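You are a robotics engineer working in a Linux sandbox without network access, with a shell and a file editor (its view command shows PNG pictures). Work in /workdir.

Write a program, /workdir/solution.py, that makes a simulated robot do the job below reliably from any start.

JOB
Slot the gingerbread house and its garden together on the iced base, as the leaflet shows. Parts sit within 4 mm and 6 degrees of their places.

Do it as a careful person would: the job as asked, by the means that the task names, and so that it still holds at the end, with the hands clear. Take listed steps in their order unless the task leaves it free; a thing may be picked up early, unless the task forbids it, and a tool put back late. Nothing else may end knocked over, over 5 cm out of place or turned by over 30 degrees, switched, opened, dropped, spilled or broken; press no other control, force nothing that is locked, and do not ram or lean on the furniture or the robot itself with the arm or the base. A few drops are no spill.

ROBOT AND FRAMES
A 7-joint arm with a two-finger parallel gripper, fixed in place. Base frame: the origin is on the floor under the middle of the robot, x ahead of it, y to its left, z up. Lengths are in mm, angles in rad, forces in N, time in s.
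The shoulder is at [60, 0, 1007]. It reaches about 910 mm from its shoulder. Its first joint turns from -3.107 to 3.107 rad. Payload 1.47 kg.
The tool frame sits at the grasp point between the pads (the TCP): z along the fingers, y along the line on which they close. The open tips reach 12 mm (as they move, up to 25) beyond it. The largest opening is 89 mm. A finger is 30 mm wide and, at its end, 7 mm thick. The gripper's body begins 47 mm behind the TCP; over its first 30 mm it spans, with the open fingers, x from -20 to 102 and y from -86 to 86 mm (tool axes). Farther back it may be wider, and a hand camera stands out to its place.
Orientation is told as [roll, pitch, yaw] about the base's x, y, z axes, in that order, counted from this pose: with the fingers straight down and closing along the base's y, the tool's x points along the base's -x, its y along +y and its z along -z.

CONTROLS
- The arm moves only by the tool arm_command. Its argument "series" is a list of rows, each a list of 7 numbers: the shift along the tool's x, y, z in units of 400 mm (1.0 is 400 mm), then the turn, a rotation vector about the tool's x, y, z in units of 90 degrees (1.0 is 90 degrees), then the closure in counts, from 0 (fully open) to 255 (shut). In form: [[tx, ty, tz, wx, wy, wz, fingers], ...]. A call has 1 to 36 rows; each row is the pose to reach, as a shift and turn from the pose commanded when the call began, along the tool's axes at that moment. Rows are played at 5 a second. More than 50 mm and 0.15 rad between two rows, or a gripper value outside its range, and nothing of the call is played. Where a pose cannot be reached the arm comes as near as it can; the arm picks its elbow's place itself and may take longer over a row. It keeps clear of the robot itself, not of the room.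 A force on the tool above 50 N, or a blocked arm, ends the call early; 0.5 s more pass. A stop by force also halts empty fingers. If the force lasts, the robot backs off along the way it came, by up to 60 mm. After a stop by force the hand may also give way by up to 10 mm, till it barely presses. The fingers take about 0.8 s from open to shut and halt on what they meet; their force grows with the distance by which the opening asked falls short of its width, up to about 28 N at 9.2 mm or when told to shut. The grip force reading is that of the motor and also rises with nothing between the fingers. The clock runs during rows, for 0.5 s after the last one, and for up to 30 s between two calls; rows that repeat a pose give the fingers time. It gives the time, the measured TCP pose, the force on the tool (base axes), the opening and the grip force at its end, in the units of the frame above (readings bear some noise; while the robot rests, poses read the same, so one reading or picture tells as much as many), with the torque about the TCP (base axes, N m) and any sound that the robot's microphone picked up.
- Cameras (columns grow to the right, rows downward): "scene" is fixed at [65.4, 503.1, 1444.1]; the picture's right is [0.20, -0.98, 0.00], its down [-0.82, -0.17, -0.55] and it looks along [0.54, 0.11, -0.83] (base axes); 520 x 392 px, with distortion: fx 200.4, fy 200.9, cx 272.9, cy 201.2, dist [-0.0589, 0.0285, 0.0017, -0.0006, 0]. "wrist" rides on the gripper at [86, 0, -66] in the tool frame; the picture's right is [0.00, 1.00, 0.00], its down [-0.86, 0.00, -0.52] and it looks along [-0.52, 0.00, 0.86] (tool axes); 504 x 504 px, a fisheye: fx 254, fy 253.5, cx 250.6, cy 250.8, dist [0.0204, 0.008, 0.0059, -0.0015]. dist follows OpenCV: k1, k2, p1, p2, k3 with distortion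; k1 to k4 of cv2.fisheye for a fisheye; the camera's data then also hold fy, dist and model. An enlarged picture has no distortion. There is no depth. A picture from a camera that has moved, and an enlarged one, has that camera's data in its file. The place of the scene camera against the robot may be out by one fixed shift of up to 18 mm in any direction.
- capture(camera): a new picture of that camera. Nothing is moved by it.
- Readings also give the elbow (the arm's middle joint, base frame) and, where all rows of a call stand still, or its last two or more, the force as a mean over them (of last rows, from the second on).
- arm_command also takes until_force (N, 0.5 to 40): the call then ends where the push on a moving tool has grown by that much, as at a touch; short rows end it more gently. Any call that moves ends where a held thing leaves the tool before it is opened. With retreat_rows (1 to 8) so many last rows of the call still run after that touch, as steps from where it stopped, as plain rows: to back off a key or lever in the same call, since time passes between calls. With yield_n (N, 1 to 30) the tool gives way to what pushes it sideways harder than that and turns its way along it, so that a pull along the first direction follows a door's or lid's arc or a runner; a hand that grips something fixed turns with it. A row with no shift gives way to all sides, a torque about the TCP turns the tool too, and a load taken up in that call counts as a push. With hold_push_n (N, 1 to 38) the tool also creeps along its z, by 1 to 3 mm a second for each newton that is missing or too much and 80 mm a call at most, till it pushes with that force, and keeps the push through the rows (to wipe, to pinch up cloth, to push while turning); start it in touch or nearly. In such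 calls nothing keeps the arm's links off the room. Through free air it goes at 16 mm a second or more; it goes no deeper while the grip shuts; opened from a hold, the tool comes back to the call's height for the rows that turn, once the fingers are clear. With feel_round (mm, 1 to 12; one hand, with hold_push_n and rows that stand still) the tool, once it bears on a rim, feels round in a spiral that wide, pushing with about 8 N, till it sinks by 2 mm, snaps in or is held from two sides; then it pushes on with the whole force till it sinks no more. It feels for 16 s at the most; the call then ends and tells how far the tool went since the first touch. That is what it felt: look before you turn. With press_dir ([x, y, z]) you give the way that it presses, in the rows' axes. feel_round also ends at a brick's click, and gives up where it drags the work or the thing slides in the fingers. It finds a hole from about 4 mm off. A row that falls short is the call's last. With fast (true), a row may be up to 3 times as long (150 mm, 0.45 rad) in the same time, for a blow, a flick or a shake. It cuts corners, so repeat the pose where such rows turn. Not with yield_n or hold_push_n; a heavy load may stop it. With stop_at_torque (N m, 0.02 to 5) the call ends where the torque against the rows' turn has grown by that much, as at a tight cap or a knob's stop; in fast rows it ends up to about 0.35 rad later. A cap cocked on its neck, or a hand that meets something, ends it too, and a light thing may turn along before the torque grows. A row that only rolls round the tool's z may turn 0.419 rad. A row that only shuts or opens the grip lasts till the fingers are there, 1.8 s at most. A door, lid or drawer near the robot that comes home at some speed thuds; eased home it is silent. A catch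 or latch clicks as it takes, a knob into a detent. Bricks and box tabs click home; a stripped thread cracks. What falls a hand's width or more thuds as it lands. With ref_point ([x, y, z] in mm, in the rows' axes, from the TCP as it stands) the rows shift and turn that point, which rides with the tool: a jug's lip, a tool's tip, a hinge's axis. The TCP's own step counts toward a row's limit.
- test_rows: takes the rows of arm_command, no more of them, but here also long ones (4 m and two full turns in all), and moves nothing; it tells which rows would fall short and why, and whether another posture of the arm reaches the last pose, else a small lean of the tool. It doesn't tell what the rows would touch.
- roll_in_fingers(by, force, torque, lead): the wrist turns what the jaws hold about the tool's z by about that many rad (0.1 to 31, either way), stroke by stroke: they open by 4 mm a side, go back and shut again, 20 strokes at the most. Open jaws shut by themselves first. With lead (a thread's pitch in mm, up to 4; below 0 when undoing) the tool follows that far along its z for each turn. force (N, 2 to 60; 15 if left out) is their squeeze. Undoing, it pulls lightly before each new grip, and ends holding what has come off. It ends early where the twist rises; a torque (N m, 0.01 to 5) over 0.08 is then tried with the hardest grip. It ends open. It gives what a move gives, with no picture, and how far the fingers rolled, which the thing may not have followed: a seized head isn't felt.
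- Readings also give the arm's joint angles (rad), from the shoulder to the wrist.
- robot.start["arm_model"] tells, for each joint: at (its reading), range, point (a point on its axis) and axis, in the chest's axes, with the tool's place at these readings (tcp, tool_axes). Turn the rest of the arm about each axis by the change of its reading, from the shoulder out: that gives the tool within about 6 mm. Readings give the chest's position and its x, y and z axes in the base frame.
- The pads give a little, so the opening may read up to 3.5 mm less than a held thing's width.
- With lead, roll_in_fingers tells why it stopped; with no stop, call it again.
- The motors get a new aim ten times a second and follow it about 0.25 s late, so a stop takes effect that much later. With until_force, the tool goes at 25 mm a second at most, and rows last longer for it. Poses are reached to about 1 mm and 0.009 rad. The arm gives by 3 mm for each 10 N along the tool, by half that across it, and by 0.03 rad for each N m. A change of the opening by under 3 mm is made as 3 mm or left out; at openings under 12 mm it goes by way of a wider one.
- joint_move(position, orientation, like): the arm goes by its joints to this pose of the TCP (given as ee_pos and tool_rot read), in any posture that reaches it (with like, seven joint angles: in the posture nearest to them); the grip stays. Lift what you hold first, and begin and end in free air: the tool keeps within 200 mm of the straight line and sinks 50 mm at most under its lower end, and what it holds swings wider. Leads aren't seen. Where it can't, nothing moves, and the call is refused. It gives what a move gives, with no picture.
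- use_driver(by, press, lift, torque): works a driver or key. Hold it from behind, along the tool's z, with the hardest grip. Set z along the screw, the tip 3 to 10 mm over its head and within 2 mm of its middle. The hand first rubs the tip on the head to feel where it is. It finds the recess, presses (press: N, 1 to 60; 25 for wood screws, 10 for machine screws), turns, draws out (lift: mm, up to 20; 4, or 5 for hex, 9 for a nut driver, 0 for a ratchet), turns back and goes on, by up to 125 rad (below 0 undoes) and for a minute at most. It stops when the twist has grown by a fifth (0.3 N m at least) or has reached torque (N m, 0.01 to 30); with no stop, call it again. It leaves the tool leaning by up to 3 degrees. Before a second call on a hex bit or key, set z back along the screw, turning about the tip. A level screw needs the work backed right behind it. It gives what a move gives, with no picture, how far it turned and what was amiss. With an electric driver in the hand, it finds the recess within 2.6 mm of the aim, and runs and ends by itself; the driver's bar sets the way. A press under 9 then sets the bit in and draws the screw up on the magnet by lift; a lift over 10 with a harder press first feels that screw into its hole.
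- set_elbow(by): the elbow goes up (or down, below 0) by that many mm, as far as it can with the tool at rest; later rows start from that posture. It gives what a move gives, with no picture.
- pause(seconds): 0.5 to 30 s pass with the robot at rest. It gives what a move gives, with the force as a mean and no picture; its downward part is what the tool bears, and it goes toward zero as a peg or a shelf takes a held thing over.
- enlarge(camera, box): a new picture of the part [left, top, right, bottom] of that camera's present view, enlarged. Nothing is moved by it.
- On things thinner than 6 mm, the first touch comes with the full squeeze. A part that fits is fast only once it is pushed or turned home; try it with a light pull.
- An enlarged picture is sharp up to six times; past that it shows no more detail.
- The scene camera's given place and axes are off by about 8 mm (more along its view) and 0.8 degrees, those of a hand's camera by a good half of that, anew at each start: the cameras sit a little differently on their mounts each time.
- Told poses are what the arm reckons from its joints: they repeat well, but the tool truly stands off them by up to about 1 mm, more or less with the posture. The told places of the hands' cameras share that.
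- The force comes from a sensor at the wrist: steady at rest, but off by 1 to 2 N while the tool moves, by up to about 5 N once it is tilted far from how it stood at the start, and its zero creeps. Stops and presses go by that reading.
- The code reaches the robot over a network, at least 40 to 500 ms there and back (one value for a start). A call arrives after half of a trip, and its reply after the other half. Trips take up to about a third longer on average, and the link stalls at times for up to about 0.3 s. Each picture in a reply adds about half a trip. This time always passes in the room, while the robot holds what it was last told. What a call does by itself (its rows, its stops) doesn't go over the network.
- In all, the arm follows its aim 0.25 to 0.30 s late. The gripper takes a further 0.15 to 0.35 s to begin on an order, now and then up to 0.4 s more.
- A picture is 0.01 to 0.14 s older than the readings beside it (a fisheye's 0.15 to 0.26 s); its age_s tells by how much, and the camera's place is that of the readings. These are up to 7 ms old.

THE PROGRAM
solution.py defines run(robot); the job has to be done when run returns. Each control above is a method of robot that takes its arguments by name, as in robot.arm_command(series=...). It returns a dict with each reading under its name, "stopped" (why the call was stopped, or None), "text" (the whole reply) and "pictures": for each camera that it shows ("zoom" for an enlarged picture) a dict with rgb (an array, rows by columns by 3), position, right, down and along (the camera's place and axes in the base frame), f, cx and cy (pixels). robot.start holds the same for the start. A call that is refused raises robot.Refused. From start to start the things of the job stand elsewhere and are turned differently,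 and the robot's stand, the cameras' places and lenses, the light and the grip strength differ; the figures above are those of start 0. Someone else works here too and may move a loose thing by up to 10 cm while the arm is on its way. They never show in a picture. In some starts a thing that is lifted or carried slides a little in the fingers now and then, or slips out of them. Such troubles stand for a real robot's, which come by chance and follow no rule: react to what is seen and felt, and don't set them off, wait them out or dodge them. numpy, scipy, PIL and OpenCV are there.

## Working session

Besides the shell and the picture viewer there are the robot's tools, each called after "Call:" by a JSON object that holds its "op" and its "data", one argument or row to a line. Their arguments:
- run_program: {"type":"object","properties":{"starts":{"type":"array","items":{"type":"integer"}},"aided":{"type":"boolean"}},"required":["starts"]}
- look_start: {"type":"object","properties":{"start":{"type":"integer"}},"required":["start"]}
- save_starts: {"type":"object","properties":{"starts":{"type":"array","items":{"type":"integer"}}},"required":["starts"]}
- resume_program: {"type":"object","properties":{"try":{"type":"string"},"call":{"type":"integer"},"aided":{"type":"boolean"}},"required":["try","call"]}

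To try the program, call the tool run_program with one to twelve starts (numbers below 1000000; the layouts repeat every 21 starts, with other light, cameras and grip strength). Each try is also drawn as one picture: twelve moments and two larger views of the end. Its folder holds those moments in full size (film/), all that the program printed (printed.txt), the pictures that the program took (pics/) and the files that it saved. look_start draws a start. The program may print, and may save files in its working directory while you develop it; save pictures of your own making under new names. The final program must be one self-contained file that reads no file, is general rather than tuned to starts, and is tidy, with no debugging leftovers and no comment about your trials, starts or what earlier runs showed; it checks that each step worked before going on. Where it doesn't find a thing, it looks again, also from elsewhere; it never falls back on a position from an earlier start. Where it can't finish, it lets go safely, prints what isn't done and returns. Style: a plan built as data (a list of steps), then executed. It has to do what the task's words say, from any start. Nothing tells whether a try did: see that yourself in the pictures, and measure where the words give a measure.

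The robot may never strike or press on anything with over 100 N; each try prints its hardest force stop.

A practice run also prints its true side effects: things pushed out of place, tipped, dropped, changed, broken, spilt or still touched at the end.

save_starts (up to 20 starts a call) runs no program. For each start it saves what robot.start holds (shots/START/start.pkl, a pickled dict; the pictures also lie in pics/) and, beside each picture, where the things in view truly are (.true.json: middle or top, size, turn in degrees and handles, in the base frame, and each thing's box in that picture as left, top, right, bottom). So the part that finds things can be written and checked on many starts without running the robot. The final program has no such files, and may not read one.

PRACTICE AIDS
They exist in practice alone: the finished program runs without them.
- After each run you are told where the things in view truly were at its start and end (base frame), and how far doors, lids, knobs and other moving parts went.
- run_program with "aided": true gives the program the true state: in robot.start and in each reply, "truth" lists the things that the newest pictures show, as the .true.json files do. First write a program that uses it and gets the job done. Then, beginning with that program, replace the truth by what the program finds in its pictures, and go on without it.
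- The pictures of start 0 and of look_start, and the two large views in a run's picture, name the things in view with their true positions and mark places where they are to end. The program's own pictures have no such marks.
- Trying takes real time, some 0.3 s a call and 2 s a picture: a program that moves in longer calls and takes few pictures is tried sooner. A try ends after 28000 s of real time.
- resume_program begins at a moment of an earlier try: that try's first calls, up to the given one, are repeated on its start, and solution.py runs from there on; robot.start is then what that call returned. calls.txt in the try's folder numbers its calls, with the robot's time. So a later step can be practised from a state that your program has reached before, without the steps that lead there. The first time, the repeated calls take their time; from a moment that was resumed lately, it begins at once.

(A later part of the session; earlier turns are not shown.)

```bash
cd /workdir; cat src/70_scene.py
```

```text
# ---------------------------------------------------------------------------------------------
# Looking, and getting about
# ---------------------------------------------------------------------------------------------

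class Eyes:
    """Takes the pictures."""

    def __init__(self, robot, arm):
        self.robot, self.arm, self.wide = robot, arm, robot.start["pictures"]
        self.told_mount = inverse(arm.pose) @ told_pose(self.wide["wrist"])
        self.cameras = {"wrist": Camera(self.told_mount), "scene": Camera(np.eye(4))}
        for name, camera in self.cameras.items():
            camera.gains = grey_gains(self.wide[name]["rgb"])

    def view(self, name, picture):
        carrier = Frame(self.arm.pose if name == "wrist" else told_pose(picture))
        shape = hand(round(self.arm.opening))[name == "scene"]
        return View(picture, self.cameras[name], carrier, Body("hand", shape, self.arm.pose))

    def look(self, name, points=None):
        """A view from that camera, enlarged round the points where they are in sight."""
        wide = self.view(name, self.wide[name])
        places = np.zeros((0, 2)) if points is None else wide.project(points)
        places = places[wide.shows(places, 0)]
        if len(places):
            size = int(np.clip(np.ptp(places, axis=0).max(), 84, 300))
            corner = np.clip((places.min(0) + places.max(0) - size) / 2, 0, (wide.width - size, wide.height - size))
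            left, top = corner.astype(int).tolist()
            picture = self.robot.enlarge(camera=name, box=[left, top, left + size, top + size])["pictures"]["zoom"]
        else:
            picture = self.robot.capture(camera=name)["pictures"][name]
        if name == "wrist":
            self.arm.sighted(told_pose(picture) @ inverse(self.told_mount))
        return self.view(name, picture)


def around(body, margin):
    """The corners of a box round the body."""
    return carry(body.pose, list(product(*zip(body.shape.low - margin, body.shape.high + margin))))


def side_in_sight(part, lenses, bodies):
    """How much of a part's side can be seen from each of the lenses' places."""
    points = carry(part.pose, part.shape.points[::len(part.shape.points) // 24 + 1])
    sights = unit(lenses[:, None] - points)
    rays = points[:, None] + sights[:, :, None] * np.arange(5, 125, 5)[:, None]
    size = part.shape.high - part.shape.low
    seen = np.abs(sights @ part.pose[:3, :2]) @ unit(size[1::-1])
    for body in bodies:
        if body is not part and body.shape.distance(carry(inverse(body.pose), points), 90).min() < 90:
            seen *= body.shape.distance(carry(inverse(body.pose), rays), 1).min(-1) > 0
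    return seen.mean(1)


class Mover:
    """Takes the hand, and what it holds, from place to place without touching anything."""

    ROOM = 16.0
    LENS = np.array([86.0, 0.0, -66.0])
    UNSEEN = (Body("loose things", TABLE, shift(z=TABLE_HEIGHT + 52)),)

    def __init__(self, arm, bodies):
        self.arm, self.kinematics, self.bodies = arm, arm.kinematics, bodies

    def room(self, poses, cap=ROOM, also=()):
        arm, poses = self.arm, np.reshape(poses, (-1, 4, 4))
        others = [body for body in self.bodies if not body.rides_on(arm.tool)] + list(also)
        moving = [(hand(round(arm.opening))[1], np.eye(4))]
        moving += [(body.shape, inverse(arm.pose) @ body.pose) for body in self.bodies if body.rides_on(arm.tool)]
        return np.min([clearance(shape, poses @ T, others, cap) for shape, T in moving], 0)

    def passable(self, poses, room):
        steps = np.array(steps_through(poses, 12, 0.08))
        return self.kinematics.strain(steps).max() < np.inf and self.room(steps, room + 0.1).min() >= room

    def ways_out(self, T):
        """Poses in free air to which a straight move leads from the pose, with their distances."""
        room = min(6, self.room(T)[0]) - 1
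        for lift, pull in product((0, 35, 70, 110, 160, 230), (0, 60, 140)):
            way = shift(*(lift * Z - pull * self.kinematics.outward(T[:3, 3]))) @ T
            if self.kinematics.strain(way) < np.inf and self.room(way, also=self.UNSEEN)[0] >= self.ROOM:
                if lift + pull == 0 or self.kinematics.stretch(T) > 640 or self.passable([T, way], room):
                    yield lift + 1.5 * pull, way

    def route(self, goal):
        arm = self.arm
        (posture,), (awkward,) = self.kinematics.postures(goal)
        if awkward == np.inf:
            raise Trouble("a pose is out of reach")
        windings, (distance, angle) = arm.windings(goal, posture), apart(arm.pose, goal)
        if distance < 130 and angle < 0.5 and not windings:
            if self.passable([arm.pose, goal], min(6, *self.room([arm.pose, goal])) - 1.5):
                return [goal]
        pairs = product(self.ways_out(arm.pose), self.ways_out(goal))
        for (_, out), (_, back) in sorted(pairs, key=lambda pair: pair[0][0] + pair[1][0]):
            sweep = arm.sweep(out, back, windings)
            if self.passable(sweep, self.ROOM - 1):
                return sweep + [goal]
        raise Trouble("no way is free")

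    def travel(self, goal):
        for _ in range(2):
            if self.kinematics.swivel(self.arm.joints) > 0.35:
                self.arm.raise_elbow()
            if self.arm.follow(self.route(goal)):
                return
            if self.arm.stopped:
                break
        raise Trouble("the arm didn't get through")

    def vantages(self, point, distances, part=None):
        """Goes to one pose after another from which the hand camera sees the point, each from a new side.

        With a part, it prefers poses that show the part's side.
        """
        outward, used = bearing(self.kinematics.outward(point)), []
        leans = [(0, 0), (40, 0), (55, 0)] + [(25, towards) for towards in range(0, 360, 60)]
        turns = np.array([tool_turn(outward + yaw * DEG, lean * DEG, outward + towards * DEG)
                          for yaw in range(-140, 141, 35) for lean, towards in leans])
        sights = unit([(-0.18, 0, 1)] + ([(-0.3, -0.8, 1), (-0.3, 0.8, 1)] if part else []))

        def angles(A, B):
            return np.arccos(np.clip((np.einsum("kij,ij->k", A[:, :3, :3], B[:3, :3]) - 1) / 2, -1, 1))

        for distance in distances:
            poses = np.concatenate([shift(*point) @ turns @ shift(*-self.LENS - distance * sight) for sight in sights])
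            lenses = carry_many(poses, self.LENS[None])[:, 0]
            costs = self.kinematics.postures(poses)[1] + 0.5 * leaning(poses) + 0.3 * angles(poses, self.arm.pose)
            for T, lens in used:
                costs += 2 * ramp(-angles(poses, T), -1.6, 0) + 3 * ramp(unit(lenses - point) @ unit(lens - point), 0.8, 1)
            if part:
                costs -= 7 * side_in_sight(part, lenses, self.bodies)
            costs[self.room(poses, 30) < 30] = np.inf
            for k in np.argsort(costs)[:min(6, np.isfinite(costs).sum())]:
                try:
                    self.travel(poses[k])
                except Trouble:
                    continue
                used.append((poses[k], lenses[k]))
                yield
                break

    def overview(self, heading, lean):
        """Goes high up, to look over the table in that direction."""
        shoulder = self.kinematics.points[1] * (1, 1, 0)
        T = shift(*shoulder) @ turn(Z, heading) @ shift(330 + 160 * lean, 0, TABLE_HEIGHT + 370) @ tool_turn(0, lean)
        if self.arm.pose[2, 3] < TABLE_HEIGHT + 340:
            with suppress(Trouble):
                return self.travel(T)
        if not self.arm.jump(T, self.kinematics.postures(T)[0][0]):
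            self.travel(T)


# ---------------------------------------------------------------------------------------------
# Keeping track of where things are
# ---------------------------------------------------------------------------------------------

BOARDS = {"base": (BASE, BASE_MARKS), "rack": (RACK, RACK_MARKS), "tray": (TRAY, TRAY_MARKS)}
ON_TABLE = freedom((5, 5, 0.03), (0.03, 0.03, 1.5))
JUST_MEASURED = freedom((1.5, 1.5, 0.03), (0.03, 0.03, 0.4))
UNDER_HAND = freedom((5, 5, 1), (0.15, 0.15, 1.5))


class Scene:
    """Finds the things on the table and measures them."""

    def __init__(self, eyes, mover):
        self.eyes, self.mover, self.bodies = eyes, mover, mover.bodies
        self.table = Body("table", TABLE, shift(z=TABLE_HEIGHT))
        self.boards = {name: Body(name, shape, np.eye(4)) for name, (shape, _) in BOARDS.items()}
        self.base, self.leaflet = self.boards["base"], Body("leaflet", LEAFLET, np.eye(4))
        self.parts = [Part(step, step.stock, self.boards[step.board]) if step.board else Part(step, np.eye(4))
                      for step in PLAN]
        self.bodies.append(self.table)

    def load(self, board):
        return [board] + [part for part in self.parts if part.parent is board]

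    def know(self, *bodies):
        self.bodies += [body for body in bodies if body not in self.bodies]

    def forget(self, body):
        self.bodies[:] = [other for other in self.bodies if other is not body]

    def fit(self, views, bodies, free, reach, priors=None):
        """A fit in which boards lie level on the table, and the fixed camera may be a little off."""
        level = {board: spot(*board.position[:2], self.table.position[2] - board.shape.low[2], bearing(board.pose[:, 0]))
                 for board in self.boards.values() if board in free}
        fixed = self.eyes.cameras["scene"]
        if any(view.camera is fixed for view in views):
            free = {fixed: freedom(1.5, 0.02)} | free
        return Fit(views, bodies, free, self.bodies, reach, level | (priors or {}))

    def look_over(self, turns, lean=25):
        """Wide views of the table from high up, round the direction of the base."""
        heading, views = bearing(self.mover.kinematics.outward(self.base.position)), []
        for angle in turns:
            with suppress(Trouble):
                self.mover.overview(np.clip(heading + angle * DEG, -2, 2), lean * DEG)
            views.append(self.eyes.look("wrist"))
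        return views

    def survey(self):
        """Finds the boards and the leaflet, and calibrates both cameras on them."""
        eyes, height = self.eyes, self.table.position[2]
        first = [eyes.view(name, picture) for name, picture in eyes.wide.items()]
        self.base.local = max((vote([view], BASE_MARKS, height) for view in first), key=lambda found: found[0])[1]
        views = self.look_over((0,), 50) + self.look_over((40, 0, -40))
        self.guess_boards(views)
        self.leaflet.local = vote(views, LEAFLET_MARKS, height, 100, 6)[1]
        if clearance(LEAFLET, self.leaflet.pose, self.boards.values(), 5)[0] > -5:
            self.know(self.leaflet)
        for board in self.boards.values():
            self.find_board(board, self.calibrate if board is self.base else self.measure_board)
        self.calibrate_fixed_camera()
        return views

    def guess_boards(self, views):
        for name, board in self.boards.items():
            board.local = vote(views, BOARDS[name][1], self.table.position[2])[1] @ shift(z=BOARD)
            self.know(*self.load(board))

    def find_board(self, board, measure):
        """Measures a board where it should be; if it isn't there, looks for it, farther round each time."""
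        for turns in ((0, 40, -40), (80, 20, -20, -80), (120, 60, -60, -120)):
            if measure(board):
                return
            views = self.look_over(turns)
            board.local = vote(views, BOARDS[board.name][1], self.table.position[2])[1] @ shift(z=BOARD)
        if not measure(board):
            raise Trouble(f"the {board.name} isn't to be seen")

    def calibrate(self, base):
        """Measures the base from several sides, and with it the hand camera's mount and colour cast."""
        camera, views, fit = self.eyes.cameras["wrist"], [], None
        for _ in self.mover.vantages(base.position, (320, 220, 220, 220)):
            views.append(self.eyes.look("wrist", around(base, 10)))
            if len(views) == 1:
                self.balance(views[0])
                if self.fit(views, [base], {base: freedom(10, (0.5, 0.5, 3))}, 14).support(base)[1] < 0.5:
                    return False
        if len(views) > 2:
            fit = self.fit(views, [base], {base: freedom(10, (0.05, 0.05, 3)), camera: freedom(5, 0.6)}, 10,
                           {camera: self.eyes.told_mount})
            self.table.local = shift(z=base.position[2] + BASE.low[2])
        return fit is not None and fit.support(base)[1] > 0.6

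    def balance(self, view):
        """Sets a camera's gains so that the icing on the base is white."""
        cells = np.array(list(product(range(-120, 121, 4), range(-100, 101, 4), [0])))
        places = view.project(carry(self.base.pose, cells))
        columns, rows = places[view.shows(places)].astype(int).T
        if len(rows) > 200:
            view.camera.gains = grey_gains(view.picture["rgb"][rows, columns])
            view.balance()

    def calibrate_fixed_camera(self):
        camera = self.eyes.cameras["scene"]
        views = [self.eyes.look("scene", around(board, 25)) for board in self.boards.values()]
        self.balance(views[0])
        for view in views:
            view.balance()
        seen, guessed = vote(views[:1], BASE_MARKS, self.table.position[2])
        offset = self.base.position - guessed[:3, 3] - BOARD * Z
        if seen > 0.5 and np.linalg.norm(offset) < 50:
            camera.local = shift(*(offset @ views[0].pose[:3, :3]))
        bodies = [body for board in self.boards.values() for body in self.load(board)]
        self.fit(views, bodies, {camera: freedom(15, 1)}, 14, {camera: np.eye(4)})

    def measure_board(self, board):
        """Measures a board and what stands on it from above. Tells whether it is there."""
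        for _ in self.mover.vantages(carry(board.pose, board.shape.centre), (320, 260)):
            view = self.eyes.look("wrist", around(board, 20))
            fit = self.fit([view], self.load(board), {board: freedom((10, 10, 1.5), (0.15, 0.15, 3))}, 16)
            if np.divide(*np.sum([(found, found / (share + 1e-9)) for found, share in
                                  map(fit.support, self.load(board))], 0) + (0, 1)) > 0.5:
                return True
        return False

    def measure(self, part, closely):
        """Measures a part where it should be, or from afar its board. Tells whether it is there."""
        board = part.parent
        view = self.eyes.look("wrist", around(part, 90 if board and not closely else 30))
        if not board:
            part.put(part.pose, Frame(shift(*part.middle)))
            fit = self.fit([view], [part], {part.parent: ON_TABLE}, 6 if closely else 10)
        elif closely:
            fit = self.fit([view], self.load(board), {part: part.kind.play, board: JUST_MEASURED}, 3.5)
        else:
            fit = self.fit([view], self.load(board), {board: ON_TABLE}, 10)
        found = fit.finds(part) or (board and not closely and fit.finds(board))
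        if not found:
            fit.undo()
        part.put(part.pose, board)
        return found

    def measure_held(self, part, place, least_slip=None):
        """Measures how the part lies in the fingers, and the board under it. Tells whether the board is there.

        The hand camera judges heights poorly. So the part is taken to sit as deep in the fingers as it
        did, unless both cameras together show that it has slid by more than least_slip.
        """
        board, goal, hold = place.parent, Body("", part.shape, place.goal()), part.parent
        near = [body for body in self.load(board)[1:] if np.linalg.norm(body.position - goal.position) < 110]
        view = self.eyes.look("wrist", np.r_[around(part, 8), around(goal, 20)])

        def fitted(views, slid, reach):
            free = {board: UNDER_HAND, hold: hold.play(slid)} | {body: freedom(0.5, 0.3) for body in near}
            return self.fit(views, [board, part] + near, free, reach, {hold: hold.likeliest()})

        if least_slip:
            fit = fitted([view, self.eyes.look("scene", around(goal, 70))], True, 8)
            slip = between(fit.before[hold], hold.local)
            if not fit.finds(part) or max(abs(slip[2]), 140 * abs(slip[4])) < least_slip:
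                hold.local = fit.before[hold]
        fit = fitted([view], False, 5)
        if part.kind is CANES:
            self.count_stripes(view, part, fit.before[hold])
        return any(fit.finds(body) for body in [board] + near)

    def count_stripes(self, view, cane, before):
        """Finds the tilt of a held cane. Its stripes look alike, so the fit starts from several."""
        hold, results = cane.parent, []
        start = before @ shift(y=between(before, hold.local)[1])
        for angle in (0, 3, -3, 6, -6):
            hold.local = start @ turn(Y, angle * DEG)
            fit = self.fit([view], [cane], {hold: freedom((1.5, 0.05, 0.02), (0.15, 3, 0.15))}, 2.5, {hold: start})
            results.append((fit.support(cane)[0] * (1 - 0.01 * abs(angle)), hold.local))
        hold.local = max(results, key=lambda result: result[0])[1]

    def examine(self, part, from_here=False):
        """Measures a part from two sides. Tells whether it is about where it should be."""
        points, board = around(part, 25), part.parent
        views = [self.eyes.look("wrist", points)] if from_here else []
        for _ in self.mover.vantages(points.mean(0), [200] * (2 - len(views)), part):
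            views.append(self.eyes.look("wrist", points))
        free = {part: part.kind.misfit if board else freedom(3, 5)}
        if board:
            free |= {board: ON_TABLE} | {view.carrier: freedom(0.5, 0.12) for view in views}
        fit = self.fit(views, self.load(board) if board else [part], free, 6)
        if not fit.finds(part):
            fit.undo()
            return False
        if not board:
            self.lay_level(part)
        if part.kind is SNOWMEN:
            self.find_nose(part, views)
        return True

    def floors(self):
        return self.table.position[2] + np.array([0, BOARD, -BASE.low[2]])

    def lay_level(self, part):
        """Takes a part that is seen all but at rest on the table or on a board to lie just so."""
        ups = [part.pose[:3, :3] @ rest[2, :3] for rest in part.kind.rests]
        up, middle = max(ups, key=lambda up: up[2]), part.middle
        if up[2] > np.cos(4 * DEG):
            T = stood(part.shape, turn(np.cross(up, Z), 1) @ pose(part.pose[:3, :3]))
            ground = [self.table] + list(self.boards.values())
            for floor in self.floors():
                there = shift(*middle[:2], floor) @ T
                if abs(carry(there, part.shape.centre)[2] - middle[2]) < 3:
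                    if abs(clearance(part.shape, there, ground, 1)[0]) < 0.5:
                        return part.put(there)

    def find(self, part, views=()):
        """Finds a part that isn't where it should be."""
        self.forget(part)
        tried = []
        for point in self.hunches(part, views):
            if sum(np.linalg.norm(point - other) < 30 for other in tried) < 2:
                tried.append(point)
                if self.identify(part, point):
                    return
        raise Trouble(f"the {part.name} isn't to be seen")

    def hunches(self, part, views):
        """Where to look for a part: where it was last, wherever something stands out, and on the boards."""
        height = self.table.position[2] + 28
        if not views:
            yield np.r_[part.middle[:2], height]
        for turns in ((0, 40, -40), (20, -20, -65, 65), (0, 45, 90, -45, -90)):
            yield from self.oddities(views or self.look_over(turns), height)[:4]
            for board in sorted(self.boards.values(), key=lambda board: np.linalg.norm(board.position - part.middle)):
                yield np.r_[carry(board.pose, board.shape.centre)[:2], height]
            views = ()

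    def oddities(self, views, height):
        """Points within reach where the views show something unknown on the table, the plainest first."""
        known, cells = [body for body in self.bodies if body is not self.table], plane(height)
        busy, seen = sum(corners_and_curves(view, view.cover(known + [view.hand], 4) | view.cover(
            [body for body in known if body is self.leaflet], 20), height) for view in views)
        reach = np.linalg.norm((cells - self.mover.kinematics.points[1])[..., :2], axis=-1)
        score = busy / (seen + 1) * (reach > 250) * (reach < 950)
        for body in known:
            if body.parent is None:
                margin = 28 if body is self.leaflet else 8
                score *= body.shape.distance(carry(inverse(body.pose), cells - 18 * Z), 30) > margin
        peaks = (score == maximum_filter(score, 19)) & (score > 0.03)
        return cells[peaks][np.argsort(-score[peaks])]

    def identify(self, part, point):
        """Looks from several sides whether the part is near the point, and measures how it lies."""
        box = point + np.c_[rectangle(230, 230), np.zeros(4)]
        views = [self.eyes.look("wrist", box) for _ in self.mover.vantages(point, (240, 240, 240))]
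        if len(views) > 1 and self.recognise(part, point, views):
            self.know(part)
            if part.kind is SNOWMEN:
                self.find_nose(part, views)
            if self.examine(part):
                return True
        self.forget(part)
        return False

    def recognise(self, part, point, views):
        """Puts the part where its outline fits the views best. Tells whether it does fit."""
        known = [body for body in self.bodies if body is not self.table]
        ghost, middle = Body(part.name, part.shape, np.eye(4)), shift(*part.shape.centre)

        def tried(T):
            ghost.put(T, Frame(T @ middle))
            fit = Fit(views, [ghost], {ghost.parent: freedom(4, 6)}, self.bodies + [ghost], 4)
            found, share = fit.support(ghost)
            adrift = ramp(abs(clearance(part.shape, ghost.pose, self.bodies, 10)[0]), 2.5, 8)
            found *= all(np.mean(body.shape.distance(carry(inverse(body.pose) @ ghost.pose, part.shape.points)) < 1) < 0.6
                         for body in known if isinstance(body, Part))
            return found * share ** 2 * (1 - 0.8 * adrift), found > 30 and share > 0.55, ghost.pose

        def best(results):
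            return max(results, key=lambda result: result[0])

        sheets = [Sheet(view, part.shape, point, known) for view in views]
        first = best(map(tried, likely_poses(sheets, part.kind, point, self.floors()[:2])))
        flips = Rotation.create_group("O" if part.kind is CHIMNEYS else "D2").as_matrix()
        _, fits, T = best([first] + [tried(first[2] @ middle @ pose(R) @ inverse(middle)) for R in flips])
        if fits:
            part.put(T)
        return fits

    def find_nose(self, snowman, views):
        """Turns the snowman about his axis to where the views show his nose. Tells whether they do."""
        angles, nose = np.arange(0, 360, 1.5) * DEG, np.array([(0, -y, 38) for y in (12.2, 13.2, 14.2)])
        points = carry_many(snowman.pose @ np.array([turn(Z, angle) for angle in angles]), nose)
        score = np.zeros(len(angles))
        for view in views:
            depth, _ = view.trace(points[:, 1], [Body("", Shape(*SNOWMAN.solids[:-1]), snowman.pose)])
            clear = depth > np.linalg.norm(points[:, 1] - view.pose[:3, 3], axis=1)
            score += clear * likeness(ORANGE, view.sample(view.project(points))).mean(1)
        score = gaussian_filter1d(score, 2.5, mode="wrap")
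        if score.max() > 0.25:
            snowman.local = snowman.local @ turn(Z, angles[score.argmax()])
        return score.max() > 0.25
```

```bash
cd /workdir; cat src/75_insert.py src/80_build.py
```

```text
# ---------------------------------------------------------------------------------------------
# Setting a part in by sight and touch
# ---------------------------------------------------------------------------------------------

class Guess:
    """The odds of where an opening truly is, counted from where it is seen to be."""

    CELL = 0.1
    GRID = np.stack(np.meshgrid(*[np.arange(-50, 51) * CELL] * 2, indexing="ij"), -1)

    def __init__(self, window, across, doubt):
        """The sight is surer across the pads than along them."""
        self.window = window
        distance = np.hypot(self.GRID @ across / 0.7, self.GRID @ (across[1], -across[0]) / 1.1) / doubt
        self.odds = (1 + distance ** 2 / 4) ** -3

    def best(self):
        chance = uniform_filter(self.odds, 2 * np.round(self.window / self.CELL) + 1, mode="constant")
        chance = gaussian_filter(chance, 0.3 / self.CELL, mode="constant")
        return self.GRID[np.unravel_index(chance.argmax(), chance.shape)]

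    def rule_out(self, offset, widening, far_end, push):
        """Takes in that the part met something at the offset.

        far_end holds the log odds that its +x end did, and push is the sideways force on it.
        """
        miss = offset - self.GRID
        along, across = np.moveaxis(expit((self.window + widening - np.abs(miss)) / 0.15), -1, 0)
        self.odds *= 0.02 + 0.5 * (1 - across) + across * (1 - along) * expit(far_end * np.sign(miss[..., 0]))
        self.odds *= expit(-2 * ramp(np.linalg.norm(push), 1, 2) * (miss @ unit(push)))
        self.odds /= self.odds.sum()


class Insertion:
    """Brings the held part over a place, lines it up by sight and lowers it by touch.

    Levels are heights over the place. The last rim that the part has to pass is sharp, so there it
    goes down step by step: at rest the wrist feels a touch too light to turn the part in the fingers.
    """

    TOUCH, PRESS, STEP, SEATED, TRIES = 1.3, 3.0, 1.2, 4.0, 20

    def __init__(self, scene, part):
        self.scene, self.arm, self.part, self.hold = scene, scene.mover.arm, part, part.parent
        self.place, self.doubt = self.hold.place, 1 if self.hold.origin.parent else 1.5
        self.rim = DEPTH if self.place.entry > 2 * DEPTH else self.place.entry

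    def over(self, level, offset=(0, 0)):
        return self.place.goal(offset, level) @ inverse(self.part.pose) @ self.arm.pose

    def error(self):
        return between(self.place.pose, self.part.pose @ inverse(self.place.stance))

    def level(self):
        return self.error()[2]

    def look(self, wary=False):
        if not self.arm.holds:
            raise Trouble(f"the {self.part.name} slipped out")
        if self.place.parent and not self.scene.measure_held(self.part, self.place, wary * 6 / self.doubt):
            raise Trouble(f"the {self.place.parent.name} isn't where it was")

    def line_up(self, level, offset):
        for _ in range(3):
            if np.linalg.norm(self.error()[3:]) > 0.3 * DEG:
                self.arm.settle(self.over(level, offset), self.place.pose[:3, 2])

    def lower(self, level, offset, step):
        way = [self.over(self.level() - 1, offset), self.over(level, offset)]
        return self.arm.follow(way, step=step, until_force=self.PRESS)

    def load(self, rest):
        """The force and the torque on the tool since it read so, in the place's axes."""
        return (self.arm.wrench - rest) @ self.place.pose[:3, :3]

    def probe(self, offset):
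        """Lowers the part at the offset till it meets something. Returns the load then."""
        arm, rest = self.arm, self.arm.wrench
        if self.level() > self.rim + 9:
            if self.level() > self.place.entry > self.rim:
                self.line_up(self.place.entry + 5, offset)
            if not self.lower(self.rim + 5, offset, 1.8):
                return self.load(rest)
            self.look()
        self.line_up(self.rim + 4.5, offset)
        rest = arm.wrench
        for level in self.rim + self.STEP * np.arange(2, -4, -1):
            if not arm.send([self.over(level, offset)] * 3) or self.load(rest)[0, 2] > self.TOUCH:
                return self.load(rest)
        self.lower(-2.5, offset, 0.9)
        return self.load(rest)

    def far_end(self, force, torque):
        """The log odds that the foot of the part was met at its +x end, and not at the other."""
        points, goal = carry(self.place.stance, self.part.shape.points), self.place.pose
        half = points[points[:, 2] < 1, 0].max() * (self.rim == DEPTH)
        x, _, z = carry(inverse(goal), self.arm.pose[:3, 3]) - self.error()[:3]
        spot_x = x + (-z * force[0] - torque[1]) / max(force[2], self.TOUCH)
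        return np.clip(2 * half * spot_x / 30 ** 2, -2.5, 2.5)

    def first_guess(self):
        return Guess(self.place.window, unit(self.hold.pose[:3, 1] @ self.place.pose[:3, :2]), self.doubt)

    def run(self):
        arm, hold, entry = self.arm, self.hold, self.place.entry
        self.scene.mover.travel(self.over(entry + 18))
        self.look(wary=True)
        if apart(arm.pose, self.over(entry + 14))[0] > 6:
            arm.follow([self.over(entry + 16)], step=4)
        guess = self.first_guess()
        for attempt in range(self.TRIES):
            offset = guess.best()
            force, torque = self.probe(offset)
            level = self.level()
            early = level - (entry if level > entry - 4 else self.rim)
            if arm.holds and (self.place.parent is None or (level < self.SEATED and early < 2)):
                return
            if 2 <= early < 8:
                hold.local = hold.local @ shift(z=-early / (hold.pose[:3, 2] @ self.place.pose[:3, 2]))
                guess = self.first_guess()
            else:
                guess.rule_out(self.error()[:2], 1.2 * (level > self.rim + 6), self.far_end(force, torque), force[:2])
            arm.follow([self.over(max(self.level(), self.rim) + 4.5, offset)], step=2)
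            self.look(wary=attempt % 2)
        raise Trouble(f"the {self.part.name} won't go in")


# ---------------------------------------------------------------------------------------------
# Doing the steps
# ---------------------------------------------------------------------------------------------

class Builder:
    """Carries out the plan."""

    ROUNDS = 10

    def __init__(self, robot):
        self.arm = Arm(robot)
        self.kinematics = self.arm.kinematics
        self.mover = Mover(self.arm, [])
        self.scene = Scene(Eyes(robot, self.arm), self.mover)
        self.planner, self.base = Planner(self.scene), self.scene.base

    def prepare(self):
        self.arm.fingers(gap_for(THICK))
        views = self.scene.survey()
        for part in self.scene.parts:
            if part.step.board is None:
                with suppress(Trouble):
                    self.scene.find(part, views)
        with suppress(Trouble):
            self.draw_rack_near()

    def draw_rack_near(self):
        """Pulls the rack round a little by one of its parts, if its far parts are hard to reach."""
        rack, kinematics = self.scene.boards["rack"], self.kinematics
        load = self.scene.load(rack)
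        others = [body for body in self.scene.bodies if body not in load and body is not self.scene.table]
        far = [part for part in load[1:] if part.kind in (WALLS, GABLES)]
        middle = shift(*RACK.centre)

        def moved(x, y, degrees):
            return rack.pose @ middle @ spot(x, y, 0, degrees * DEG) @ inverse(middle)

        def effort(x, y, degrees):
            total = 3 * any((x, y, degrees)) + np.hypot(x, y) / 30 + abs(degrees) / 15
            for part in far:
                grips, widths, costs = grips_of(part.kind)
                usual = (grips[:, 2, 2] < -0.7) & (widths == THICK)
                poses = moved(x, y, degrees) @ part.local @ grips[usual]
                total += np.min(costs[usual] + 2 * leaning(poses) + 2 * kinematics.strain(shift(z=25) @ poses))
            return total

        shifts = [(0, 0)] + [tuple(point) for radius in (20, 38) for point in circle(radius, 0, 0, 7, np.pi, 2 * np.pi)]
        moves = sorted(((*point, degrees) for point in shifts for degrees in range(-21, 22, 7)),
                       key=lambda move: effort(*move))
        for move in moves[:moves.index((0, 0, 0))]:
            way = steps_through([rack.pose, moved(*move)], 8, 0.05)
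            if clearance(RACK, way, others, 7).min() >= min(6, clearance(RACK, rack.pose, others, 7)[0] - 1):
                return self.drag(rack, way[-1])

    def drag(self, board, goal):
        """Slides a board over the table by a part that stands in it."""
        for handle in [part for part in self.scene.load(board)[1:] if part.kind is FENCES]:
            transfer = self.planner.best(handle, [Place(handle.pose, board, 0)])
            if transfer:
                grip = self.grasp(handle, transfer).grip
                way = steps_through([board.pose, goal], 2, 0.01)
                self.arm.follow([T @ handle.local @ grip for T in way], step=3, swing=0.02, until_force=25)
                board.local = self.arm.pose @ inverse(handle.local @ grip)
                self.let_go(transfer.width)
                return self.scene.find_board(board, self.scene.measure_board)

    def grasp(self, part, transfer):
        """Looks at the part on the way to it, and closes the fingers on it. Returns the transfer as gripped."""
        arm = self.arm
        arm.fingers(gap_for(transfer.width))
        for back, closely in ((2.5 * STANDOFF, False), (STANDOFF, True)):
            T = part.pose @ transfer.grip @ shift(z=-back)
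            if self.kinematics.postures(T)[1][0] == np.inf or self.mover.room(T)[0] < 3:
                T = part.pose @ transfer.grip @ shift(z=-STANDOFF)
            self.mover.travel(T)
            if not self.scene.measure(part, closely):
                raise Trouble(f"the {part.name} isn't where it was")
        T = part.pose @ transfer.grip
        if not arm.follow([T @ shift(z=4 - STANDOFF), T], step=4.5, until_force=4.5) and apart(arm.pose, T)[0] > 2.5:
            self.let_go(transfer.width)
            raise Trouble(f"the fingers met something at the {part.name}")
        lean = np.arctan2(*part.pose[2, 1:3])
        if part.parent and transfer.width < 10 and DEG < abs(lean) < 12 * DEG:
            part.local = part.local @ shift(z=5) @ turn(X, -lean) @ shift(z=-5)
            arm.follow([part.pose @ transfer.grip], step=3, swing=0.04, until_force=4.5)
        off = between(part.pose @ transfer.grip, arm.pose) * (1, 0, 1, 0, 1, 0)
        arm.fingers(transfer.width - part.kind.squeeze)
        if not (arm.holds and -3.6 < arm.opening - transfer.width < 2.5):
            self.let_go(transfer.width)
            raise Trouble(f"the fingers missed the {part.name}")
        return transfer._replace(grip=transfer.grip @ twist(off))

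    def let_go(self, width):
        self.arm.fingers(gap_for(width))
        self.arm.follow([self.arm.aim @ shift(z=-STANDOFF)], step=10)

    def is_covered(self, part):
        others = [other for other in self.scene.parts if other is not part and other in self.scene.bodies]
        return part.parent is self.base and clearance(part.shape, shift(z=20) @ part.pose, others, 1)[0] < -2

    def way_up(self):
        """The move that frees a loose part once it is held: straight up, or aslant from under something."""
        def rubbing(way):
            poses = [shift(*way * distance) @ self.arm.aim for distance in range(4, 37, 4)]
            return ramp(-self.mover.room(poses, 2), -1, 2).sum() - way[2] + self.kinematics.strain(poses[-1]) / 10

        return 30 * min([Z] + [unit((x, y, z)) for z in (6, 2, 0.8, 0.2) for x, y in circle(1, count=8)], key=rubbing)

    def pick(self, part):
        """Takes the part up."""
        arm, depth = self.arm, part.step.entry if part.parent is self.base else STOCK_DEPTH
        if self.is_covered(part):
            raise Trouble(f"something rests on the {part.name}")
        transfer = self.grasp(part, self.planner.next_transfer(part))
        origin = Place(part.pose, part.parent, depth)
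        Hold(arm.tool, part, transfer, origin)
        if not arm.follow([shift(*((depth + 9) * Z if origin.parent else self.way_up())) @ arm.aim], step=4):
            raise Trouble(f"the {part.name} didn't come up")

    def sits(self, part):
        distance, angle = part.error(self.base)
        return part in self.scene.bodies and not part.rides_on(self.arm.tool) and distance < 3 and angle < 4.5 * DEG

    def put(self, part):
        """Sets the held part where it is to go, lets go and looks at it."""
        hold = part.parent
        Insertion(self.scene, part).run()
        reached = part.pose
        part.put(hold.place.goal(), self.base)
        if not self.sits(part):
            part.put(reached)
        self.let_go(hold.width)
        if not self.scene.examine(part, from_here=True):
            raise Trouble(f"the {part.name} isn't where it was put")
        if part.parent and not self.sits(part):
            self.scene.examine(part)

    def recover(self, part):
        """Finds out how things stand after a trouble."""
        arm, scene = self.arm, self.scene
        if part.rides_on(arm.tool):
            hold = part.parent
            if arm.holds:
                return scene.find_board(self.base, scene.measure_board)
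            part.put(part.pose)
            scene.forget(part)
            for place in (hold.origin, hold.place):
                if np.linalg.norm((place.goal() - part.pose)[:2, 3]) < 15:
                    part.put(place.goal(), place.parent)
                    scene.know(part)
            self.let_go(hold.width)
        if part in scene.bodies:
            if part.parent:
                scene.find_board(part.parent, scene.measure_board)
            if not scene.examine(part):
                scene.forget(part)

    def achieve(self, part):
        """Works on one step till its part sits in its place."""
        for _ in range(self.ROUNDS):
            try:
                if part not in self.scene.bodies:
                    self.scene.find(part)
                if not self.sits(part):
                    if not part.rides_on(self.arm.tool):
                        self.pick(part)
                    self.put(part)
                if self.sits(part):
                    return part.put(part.pose, self.base)
            except Trouble:
                with suppress(Trouble):
                    self.recover(part)
        raise Trouble(f"the {part.name} can't be put in its place")

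    def inspect(self, part):
        """Looks at a finished step once more, and mends it if it no longer holds."""
        if not self.is_covered(part):
            if not (self.scene.examine(part) and self.sits(part)) and not self.scene.examine(part):
                self.scene.forget(part)
            self.achieve(part)

    def build(self):
        self.prepare()
        for stage in (self.achieve, self.inspect):
            for part in self.scene.parts:
                stage(part)

    def withdraw(self):
        """Sets down what the hand may still hold, and takes the hand clear."""
        arm, scene = self.arm, self.scene
        for part in [part for part in scene.parts if part.rides_on(arm.tool)]:
            hold = part.parent
            with suppress(Trouble):
                self.mover.travel(shift(z=hold.origin.entry + 15) @ hold.origin.pose @ inverse(part.pose) @ arm.pose)
            arm.follow([shift(z=scene.table.position[2] - arm.pose[2, 3]) @ arm.aim], step=4, until_force=3)
            part.put(part.pose)
            self.let_go(hold.width)
        with suppress(Trouble):
            self.mover.overview(np.clip(bearing(self.kinematics.outward(self.base.position)), -2, 2), 0)


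def run(robot):
    builder = Builder(robot)
    try:
        builder.build()
    except (Trouble, robot.Refused) as trouble:
        print(f"Stopped: {trouble}.")
    left = [part.name for part in builder.scene.parts if not builder.sits(part)]
    with suppress(robot.Refused):
        builder.withdraw()
    print(f"Not in place: {', '.join(left)}." if left else "The house and its garden are built.")
```

```bash
cd /workdir; cat dev/hooks.py dev/mkresume.py dev/log.sh dev/S.py dev/lay.py dev/ed.py
```

```text
# ---- development hooks ----
import pickle, traceback, time as _time
np.set_printoptions(precision=2, suppress=True, linewidth=200)
DEV = dict(n=0, t=0.0, truth={}, log=open('dev.log', 'w'))
def LOG(*a):
    print('%6.1f' % DEV['t'], *a, file=DEV['log'], flush=True)
def dg(s): return np.r_[s[:3], s[3:] / DEG]
def _draw(view, outlines):
    im = np.ascontiguousarray(view.picture['rgb'][..., ::-1]).copy()
    for o in outlines:
        if o.view is not view: continue
        u = view.project(carry(o.body.pose, o.points)); m = o.matched()
        for p, g in zip(u, m):
            cv2.circle(im, tuple(np.clip(np.round(p * 4), -9999, 9999).astype(int).tolist()), 4, (255, 255, 0) if g > .3 else (255, 0, 255), -1, cv2.LINE_AA, 2)
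    return cv2.resize(im, (504, 504 * im.shape[0] // im.shape[1]))
_fit = Fit.__init__
def _fit2(self, views, bodies, free, scenery, reach, priors=None):
    before = {f: f.local for f in free}; t0 = _time.process_time()
    DEV['n'] += 1
    _fit(self, views, bodies, free, scenery, reach, priors)
    ims = [_draw(v, self.outlines) for v in views[:4]]; h = max(i.shape[0] for i in ims)
    cv2.imwrite('fit%03d.jpg' % DEV['n'], np.hstack([np.pad(i, ((0, h - i.shape[0]), (0, 0), (0, 0))) for i in ims]), [1, 88])
    sup = ' '.join('%s %d/%.2f' % (b.name.replace(' ', '_'), *self.support(b)) for b in bodies if self.support(b)[0] > 0 or b in free or b.parent in free and type(b.parent) is Hold)
    LOG('  fit%03d' % DEV['n'], '%.1fs' % (_time.process_time() - t0), sup[:230])
    for f in list(free)[:3]:
        LOG('       ', getattr(f, 'name', type(f).__name__), dg(between(before[f], f.local)), ('IH %s sd %s' % (dg(between(f.first, f.local)), dg(self.spread(f)))) if type(f) is Hold else '')
Fit.__init__ = _fit2
_vote = vote
def vote(views, pattern, *a):
    s, T = _vote(views, pattern, *a); LOG('  vote', len(views), len(pattern), '%.2f' % s, T[:2, 3], '%.0f' % (bearing(T[:, 0]) / DEG)); return s, T
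_take = Arm.take
def _take2(self, reply, aim=None):
    DEV['t'] = reply['t']; DEV['reply'] = reply; _take(self, reply, aim)
    if self.stopped: LOG('  STOP', str(self.stopped)[:70], reply['ft_force'], 'w', self.opening)
    elif aim is not None and apart(aim, self.pose)[0] > 3: LOG('  SHORT', dg(between(aim, self.pose)), self.joints, reply['text'][-150:].replace('\n', ' '))
Arm.take = _take2
_choose = choose_transfer
def choose_transfer(k, part, *a):
    t0 = _time.process_time(); tr = _choose(k, part, *a)
    LOG('  grip', None if tr is None else (tr.grip[:3, 3].round(), tr.grip[:3, 0].round(1), 'lean %.0f %.0f cost %.1f' % (lean_of(part.pose @ tr.grip) / DEG, lean_of(tr.place.goal() @ tr.grip) / DEG, tr.cost), 'w', tr.width, 'to', carry(inverse(DEV['B'].base.pose), tr.place.position).round()), '%.1fs' % (_time.process_time() - t0)); return tr
def _wrap(cls, name, after=None):
    f = getattr(cls, name)
    def g(self, *a, **k):
        r = f(self, *a, **k); after(self, a, k, r); return r
    setattr(cls, name, g)
def _held(arm):
    B = DEV['B']
    for p in B.scene.parts:
        if p.rides_on(arm.tool):
            return min((dg(between(B.base.pose @ p.step.place @ y, p.pose)) for y in p.kind.symmetries), key=lambda s: abs(s[3:]).max())
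_wrap(Arm, 'follow', lambda s, a, k, r: k.get('until_force') and LOG('  guarded', r, _held(s), DEV['reply']['ft_force']))
_wrap(Arm, 'settle', lambda s, a, k, r: LOG('  settle', _held(s)))
_wrap(Arm, 'fingers', lambda s, a, k, r: s.holds and LOG('  closed', s.opening, 'F', DEV['reply']['grip_force'], 'joints', s.joints))
_wrap(Scene, 'measure_held', lambda s, a, k, r: LOG('  held', _held(s.mover.arm), 'IH', dg(between(a[0].parent.first, a[0].parent.local)).round(1), 'w', s.mover.arm.opening, _truth(a[0])))
_wrap(Scene, 'examine', lambda s, a, k, r: LOG('  examined', r, min((dg(between(s.base.pose @ a[0].step.place @ y, a[0].pose)) for y in a[0].kind.symmetries), key=lambda s: abs(s[3:]).max()).round(1), _truth(a[0])))
_wrap(Scene, 'oddities', lambda s, a, k, r: LOG('  oddities', np.round(r[:6]).tolist()))
_wrap(Scene, 'recognise', lambda s, a, k, r: LOG('  RECOGNISE', r, a[1].round(), a[0].middle.round(1), a[0].pose[2, :3], _truth(a[0])))
_wrap(Builder, 'way_up', lambda s, a, k, r: LOG('  way_up', r))
_wrap(Scene, 'find_nose', lambda s, a, k, r: LOG('  nose', r, a[0].position, a[0].pose[:3, 2], '%.1f' % (bearing(a[0].pose[:, 0]) / DEG)))
_wrap(Builder, 'drag', lambda s, a, k, r: LOG('  dragged, off goal', dg(between(a[1], a[0].pose))))
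_wrap(Insertion, 'probe', lambda s, a, k, r: LOG('  PROBE', a[0], 'at', dg(s.error()), 'F', r[0], 'end %.1f' % s.far_end(*r)))
_route = Mover.route
def _route2(self, goal):
    t0 = _time.process_time(); r = _route(self, goal)
    if len(r) > 1: LOG('  route', (r[0][:3, 3] - self.arm.pose[:3, 3]).round(), (r[-2][:3, 3] - goal[:3, 3]).round(), '%.1fs' % (_time.process_time() - t0))
    return r
Mover.route = _route2
_move = Builder.achieve
def _move2(self, part, *a):
    if self.sits(part): return _move(self, part, *a)
    LOG('MOVE', part.name); r = _move(self, part, *a)
    LOG('DONE', part.name, min((dg(between(self.base.pose @ part.step.place @ y, part.pose)) for y in part.kind.symmetries), key=lambda s: abs(s[3:]).max())); return r
Builder.achieve = _move2
_trouble = Trouble.__init__
def _trouble2(self, *a):
    LOG('TROUBLE', *a); _trouble(self, *a)
Trouble.__init__ = _trouble2
_init = Builder.__init__
def _init2(self, robot): DEV['B'] = self; _init(self, robot)
Builder.__init__ = _init2
_run = run
def run(robot):
    try: _run(robot)
    except Exception as e:
        LOG(traceback.format_exc()); print('EXC', repr(e))
_elbow = Arm.raise_elbow
def _elbow2(self):
    q, t = self.joints, DEV['t']; _elbow(self); LOG('  elbow', q, self.joints, '%.1fs' % (DEV['t'] - t))
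Arm.raise_elbow = _elbow2
_wrap(Arm, 'jump', lambda s, a, k, r: LOG('  jump', r, s.joints))
def pack(v): return dict(pic=v.picture, cam='wrist' if v.camera is DEV['B'].scene.eyes.cameras['wrist'] else 'scene', carrier=v.carrier.local, hand=v.hand.local, w=round(DEV['B'].arm.opening))
DEV['looks'] = []
def _look_after(s, a, k, v):
    B = DEV['B']
    DEV['looks'].append(dict(cam=a[0], carrier=v.carrier.local, hand=v.hand.local, w=round(s.arm.opening), t=DEV['t'], fit=DEV['n'] + 1, camlocal=v.camera.local, gains=v.camera.gains,
                             bodies=[(b.name, b.pose, getattr(b.parent, 'name', None if b.parent is None else 'held')) for b in B.scene.bodies]))
    pickle.dump(DEV['looks'], open('looks.pkl', 'wb'))
_wrap(Eyes, 'look', _look_after)

def _truth(p):
    """the true middle in the part's believed frame, and true yaw and tilt"""
    c = carry(p.pose, p.shape.centre); key = p.name.split()[-1]
    ts = [x for x in DEV['truth'] if key in x['name'] and np.linalg.norm(np.array(x['centre']) - c) < 30]
    if not ts: return ''
    x = min(ts, key=lambda x: np.linalg.norm(np.array(x['centre']) - c))
    return 'TRUE %s yaw %.1f tilt %s' % (carry(inverse(p.pose), x['centre']).round(1) - p.shape.centre.round(1), (x['yaw'] - bearing(p.pose[:, 0]) / DEG + 90) % 180 - 90, x['tilt'])
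class _Spy:
    def __init__(s, r): s.r = r
    def note(s, x): DEV['truth'] = x.get('truth', []) + [t for t in DEV['truth'] if DEV.get('tt') == DEV['t']]; DEV['tt'] = DEV['t']; return x
    def capture(s, **k): return s.note(s.r.capture(**k))
    def enlarge(s, **k): return s.note(s.r.enlarge(**k))
_wrap(Eyes, '__init__', lambda s, a, k, r: setattr(s, 'robot', _Spy(s.robot)))
_wrap(Scene, 'measure', lambda s, a, k, r: LOG('  measured', r, _truth(a[0])))

# ---- resuming ----
DEV['calls'] = 0; DEV['states'] = []
class _Robot:
    def __init__(s, r):
        s._r, s.start, s.Refused = r, dict(r.start), r.Refused
        if 'STATE' in globals():
            s.start.update(STATE['start']); DEV['calls'] = STATE['call']
            s.start['pictures'] = {k: s.capture(camera=k)['pictures'][k] for k in ('scene', 'wrist')}
    def __getattr__(s, name):
        f = getattr(s._r, name)
        def g(**k):
            DEV['calls'] += 1; r = f(**k)
            if 'sound' in r['text'].lower() or 'hear' in r['text'].lower(): LOG('  SOUND', [l for l in r['text'].split('\n') if 'sound' in l.lower() or 'hear' in l.lower()])
            return r
        return g
_run2 = run
def run(robot): _run2(_Robot(robot))
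def _dump(B):
    s = B.arm.robot.start
    DEV['states'].append(dict(t=DEV['t'], call=DEV['calls'], start={k: s[k] for k in ('arm_model', 'chest axes', 'chest position')},
        cams={k: (c.local, c.gains) for k, c in B.scene.eyes.cameras.items()},
        bodies=[(b.name, b.pose, getattr(b.parent, 'name', None)) for b in B.scene.bodies]))
    pickle.dump(DEV['states'], open('states.pkl', 'wb'))
_move3 = Builder.achieve
def _move4(self, part, *a):
    if not self.sits(part): _dump(self)
    return _move3(self, part, *a)
Builder.achieve = _move4
def _restore(self):
    sc = self.scene; named = {b.name: b for b in sc.parts + list(sc.boards.values()) + [sc.table, sc.leaflet]}
    for k, (T, g) in STATE['cams'].items(): sc.eyes.cameras[k].local, sc.eyes.cameras[k].gains = T, g
    for n, T, p in STATE['bodies']: named[n].put(T)
    for n, T, p in STATE['bodies']:
        named[n].put(T, named.get(p)); sc.know(named[n])
if 'STATE' in globals(): Builder.prepare = _restore
"""mkresume.py RUN t [RUN t ...]: writes dev/_state.py with the believed state at the first look after time t; prints the call to resume from"""
exec(open('/workdir/dev/S.py').read())
import base64
run,t=sys.argv[1],float(sys.argv[2])
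start=run.split('start')[1]
if os.path.exists(f'/workdir/runs/{run}/states.pkl'):
    S=min(pickle.load(open(f'/workdir/runs/{run}/states.pkl','rb')),key=lambda s:abs(s['t']-t))
else:
    L=looks(run); k=max(k for k,l in enumerate(L) if l['t']<=t+0.05)
    s0=pickle.load(open(f'/workdir/shots/{start}/start.pkl','rb'))
    cams={l['cam']:(l['camlocal'],l['gains']) for l in L[:k+2]}
    calls=[l.split() for l in open(f'/workdir/runs/{run}/calls.txt')]
    S=dict(t=t,bodies=L[k+1]['bodies'],cams=cams,start={k:s0[k] for k in ('arm_model','chest axes','chest position')},call=max(int(c[0]) for c in calls if float(c[1])<=t+0.05))
open('/workdir/dev/_state.py','w').write('import pickle, base64\nSTATE = pickle.loads(base64.b64decode(%r))\n'%base64.b64encode(pickle.dumps(S)))
print('resume at call',S['call'],'t',S['t'])
#!/bin/bash
# log.sh run [pattern]
grep -v '^ *[0-9.]* \{8\}' /workdir/runs/$1/dev.log | grep -E "${2:-MOVE|DONE|TROUBLE|STOP|SHORT|Error|examined|nose|dragged|line }" | cut -c1-${3:-150}
"""offline helpers on top of the sources"""
import glob,sys,os,json,pickle,time
for _f in sorted(glob.glob('/workdir/src/[0-9]*.py')): exec(compile(open(_f).read(),_f,'exec'),globals())
sys.path.insert(0,'/workdir')
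from mont import mont
np.set_printoptions(precision=2,suppress=True,linewidth=200)
def loadpic(f):
    d=json.load(open(f[:-4]+'.json'))
    for k in ('position','right','down','along','dist'):
        if k in d: d[k]=np.array(d[k],float)
    d['rgb']=cv2.imread(f)[...,::-1].copy(); d['file']=f; return d
def loadrun(r,kind=''):
    return [loadpic(f) for f in sorted(glob.glob(f'/workdir/runs/{r}/pics/*{kind}.png'),key=lambda f:int(os.path.basename(f).split('_')[0]))]
MOUNT0=pose(Rotation.from_matrix(np.array([[0,1,0],[-0.8557,0,-0.5175],[-0.5175,0,0.8557]]).T).as_matrix(),[86.15,0.1,-66.4])
def wview(pic,cam,w=89):
    tool=Frame(told_pose(pic)@inverse(MOUNT0)); return View(pic,cam,tool,Body('hand',hand(int(round(w)))[0],np.eye(4),tool))
def draw(view,outlines,s=1.0):
    im=cv2.resize(np.ascontiguousarray(view.picture['rgb'][...,::-1]),None,fx=s,fy=s,interpolation=cv2.INTER_CUBIC)
    for o in outlines:
        if o.view is not view: continue
        u=view.project(carry(o.body.pose,o.points)); m=o.matched() if o.places is not None else np.zeros(len(u))
        for k,(p,g) in enumerate(zip(u,m)):
            cv2.circle(im,tuple(np.round(((p+.5)*s-.5)*4).astype(int).tolist()),4,(255,255,0) if g>.3 else (255,0,255),-1,cv2.LINE_AA,2)
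    return im
def ortho(view,T,x0,x1,y0,y1,s):
    xs=np.arange(x0,x1,1/s)+.5/s; ys=np.arange(y1,y0,-1/s)-.5/s
    A,B=np.meshgrid(xs,ys); u=view.project(carry(T,np.stack([A,B,0*A],-1))).astype(np.float32)
    return cv2.remap(np.ascontiguousarray(view.picture['rgb'][...,::-1]),u[...,0],u[...,1],cv2.INTER_CUBIC)
def grid(im,x0,x1,y0,y1,s,step=10,lab=20):
    ov=im.copy()
    for x in range(int(np.ceil(x0/step))*step,int(x1)+1,step):
        u=int(round((x-x0)*s-.5)); cv2.line(ov,(u,0),(u,im.shape[0]),(255,255,0),1)
    for y in range(int(np.ceil(y0/step))*step,int(y1)+1,step):
        v=int(round((y1-y)*s-.5)); cv2.line(ov,(0,v),(im.shape[1],v),(255,255,0),1)
    im=cv2.addWeighted(ov,0.3,im,0.7,0)
    for x in range(int(np.ceil(x0/lab))*lab,int(x1)+1,lab): cv2.putText(im,str(x),(int((x-x0)*s)+1,12),0,0.4,(0,255,255),1)
    for y in range(int(np.ceil(y0/lab))*lab,int(y1)+1,lab): cv2.putText(im,str(y),(1,int((y1-y)*s)-2),0,0.4,(0,255,255),1)
    return im
def looks(run):
    """the views that Eyes.look took, with the bodies as then believed"""
    L=pickle.load(open(f'/workdir/runs/{run}/looks.pkl','rb'))
    files=sorted(glob.glob(f'/workdir/runs/{run}/pics/*.png'),key=lambda f:int(os.path.basename(f).split('_')[0]))
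    files=[f for f in files if not os.path.basename(f).startswith('000_')]
    files=files[len(files)-len(L):]
    for l,f in zip(L,files): l['file']=f
    return L
def lview(l):
    c=Camera(l['camlocal']); c.gains=l['gains']
    return View(loadpic(l['file']),c,Frame(l['carrier']),Body('hand',hand(l['w'])[l['cam']=='scene'],l['hand']))
def lbodies(l):
    sh={s.label:s.kind.shape for s in PLAN}|dict(table=TABLE,base=BASE,rack=RACK,tray=TRAY,leaflet=LEAFLET)
    B={n:Body(n,sh[n],T) for n,T,p in l['bodies']}
    for n,T,p in l['bodies']:
        if p in B: B[n].put(T,B[p])
    return B
exec(open('/workdir/dev/S.py').read())
def layout(i):
    st=pickle.load(open(f'/workdir/shots/{i}/start.pkl','rb'))
    t=json.load(open(f'/workdir/shots/{i}/pics/000_scene.true.json'))['things']
    g=lambda n:[x for x in t if x['name']==n]
    b=g('iced house base')[0]; base=Body('base',BASE,spot(*b['centre'][:2],761,b['yaw']*DEG))
    G=g('gingerbread gable'); rack=Body('rack',RACK,spot(*np.mean([x['centre'][:2] for x in G],0),760,G[0]['yaw']*DEG))
    G=g('gingerbread roof panel'); tray=Body('tray',TRAY,spot(*np.mean([x['centre'][:2] for x in G],0),760,G[0]['yaw']*DEG))
    return st,dict(base=base,rack=rack,tray=tray,table=Body('table',TABLE,shift(z=740)))

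class FakeMover: pass
def fake_scene(i):
    st,B=layout(i); sc=Scene.__new__(Scene); sc.mover=FakeMover(); sc.mover.kinematics=Kinematics(st)
    sc.table=B['table']; sc.base=B['base']; sc.boards={k:B[k] for k in ('base','rack','tray')}
    sc.parts=[Part(s,s.stock,B[s.board]) if s.board else Part(s,B['tray'].pose@spot(170,-100,-20,1)) for s in PLAN]
    sc.bodies=list(B.values())+sc.parts
    return sc
def show(sc,p,tr):
    if tr is None: return 'NONE r=%.0f'%np.hypot(*(p.middle[:2]-[60,0]))
    to=carry(inverse(sc.base.pose),tr.place.position).round()
    return '%s w%.0f x%s lean %.0f %.0f cost %.1f r=%.0f to %s %s'%(tr.grip[:3,3].round(),tr.width,tr.grip[:3,0].round(1),lean_of(p.pose@tr.grip)/DEG,lean_of(tr.place.goal()@tr.grip)/DEG,tr.cost,np.hypot(*(p.middle[:2]-[60,0])),to,'' if tr.place.parent else 'LAY')
def sub(f,a,b,n=1):
    f='/workdir/src/'+f; s=open(f).read(); assert s.count(a)>=1,(f,a); assert n!=1 or s.count(a)==1,(f,a,s.count(a)); open(f,'w').write(s.replace(a,b))
```

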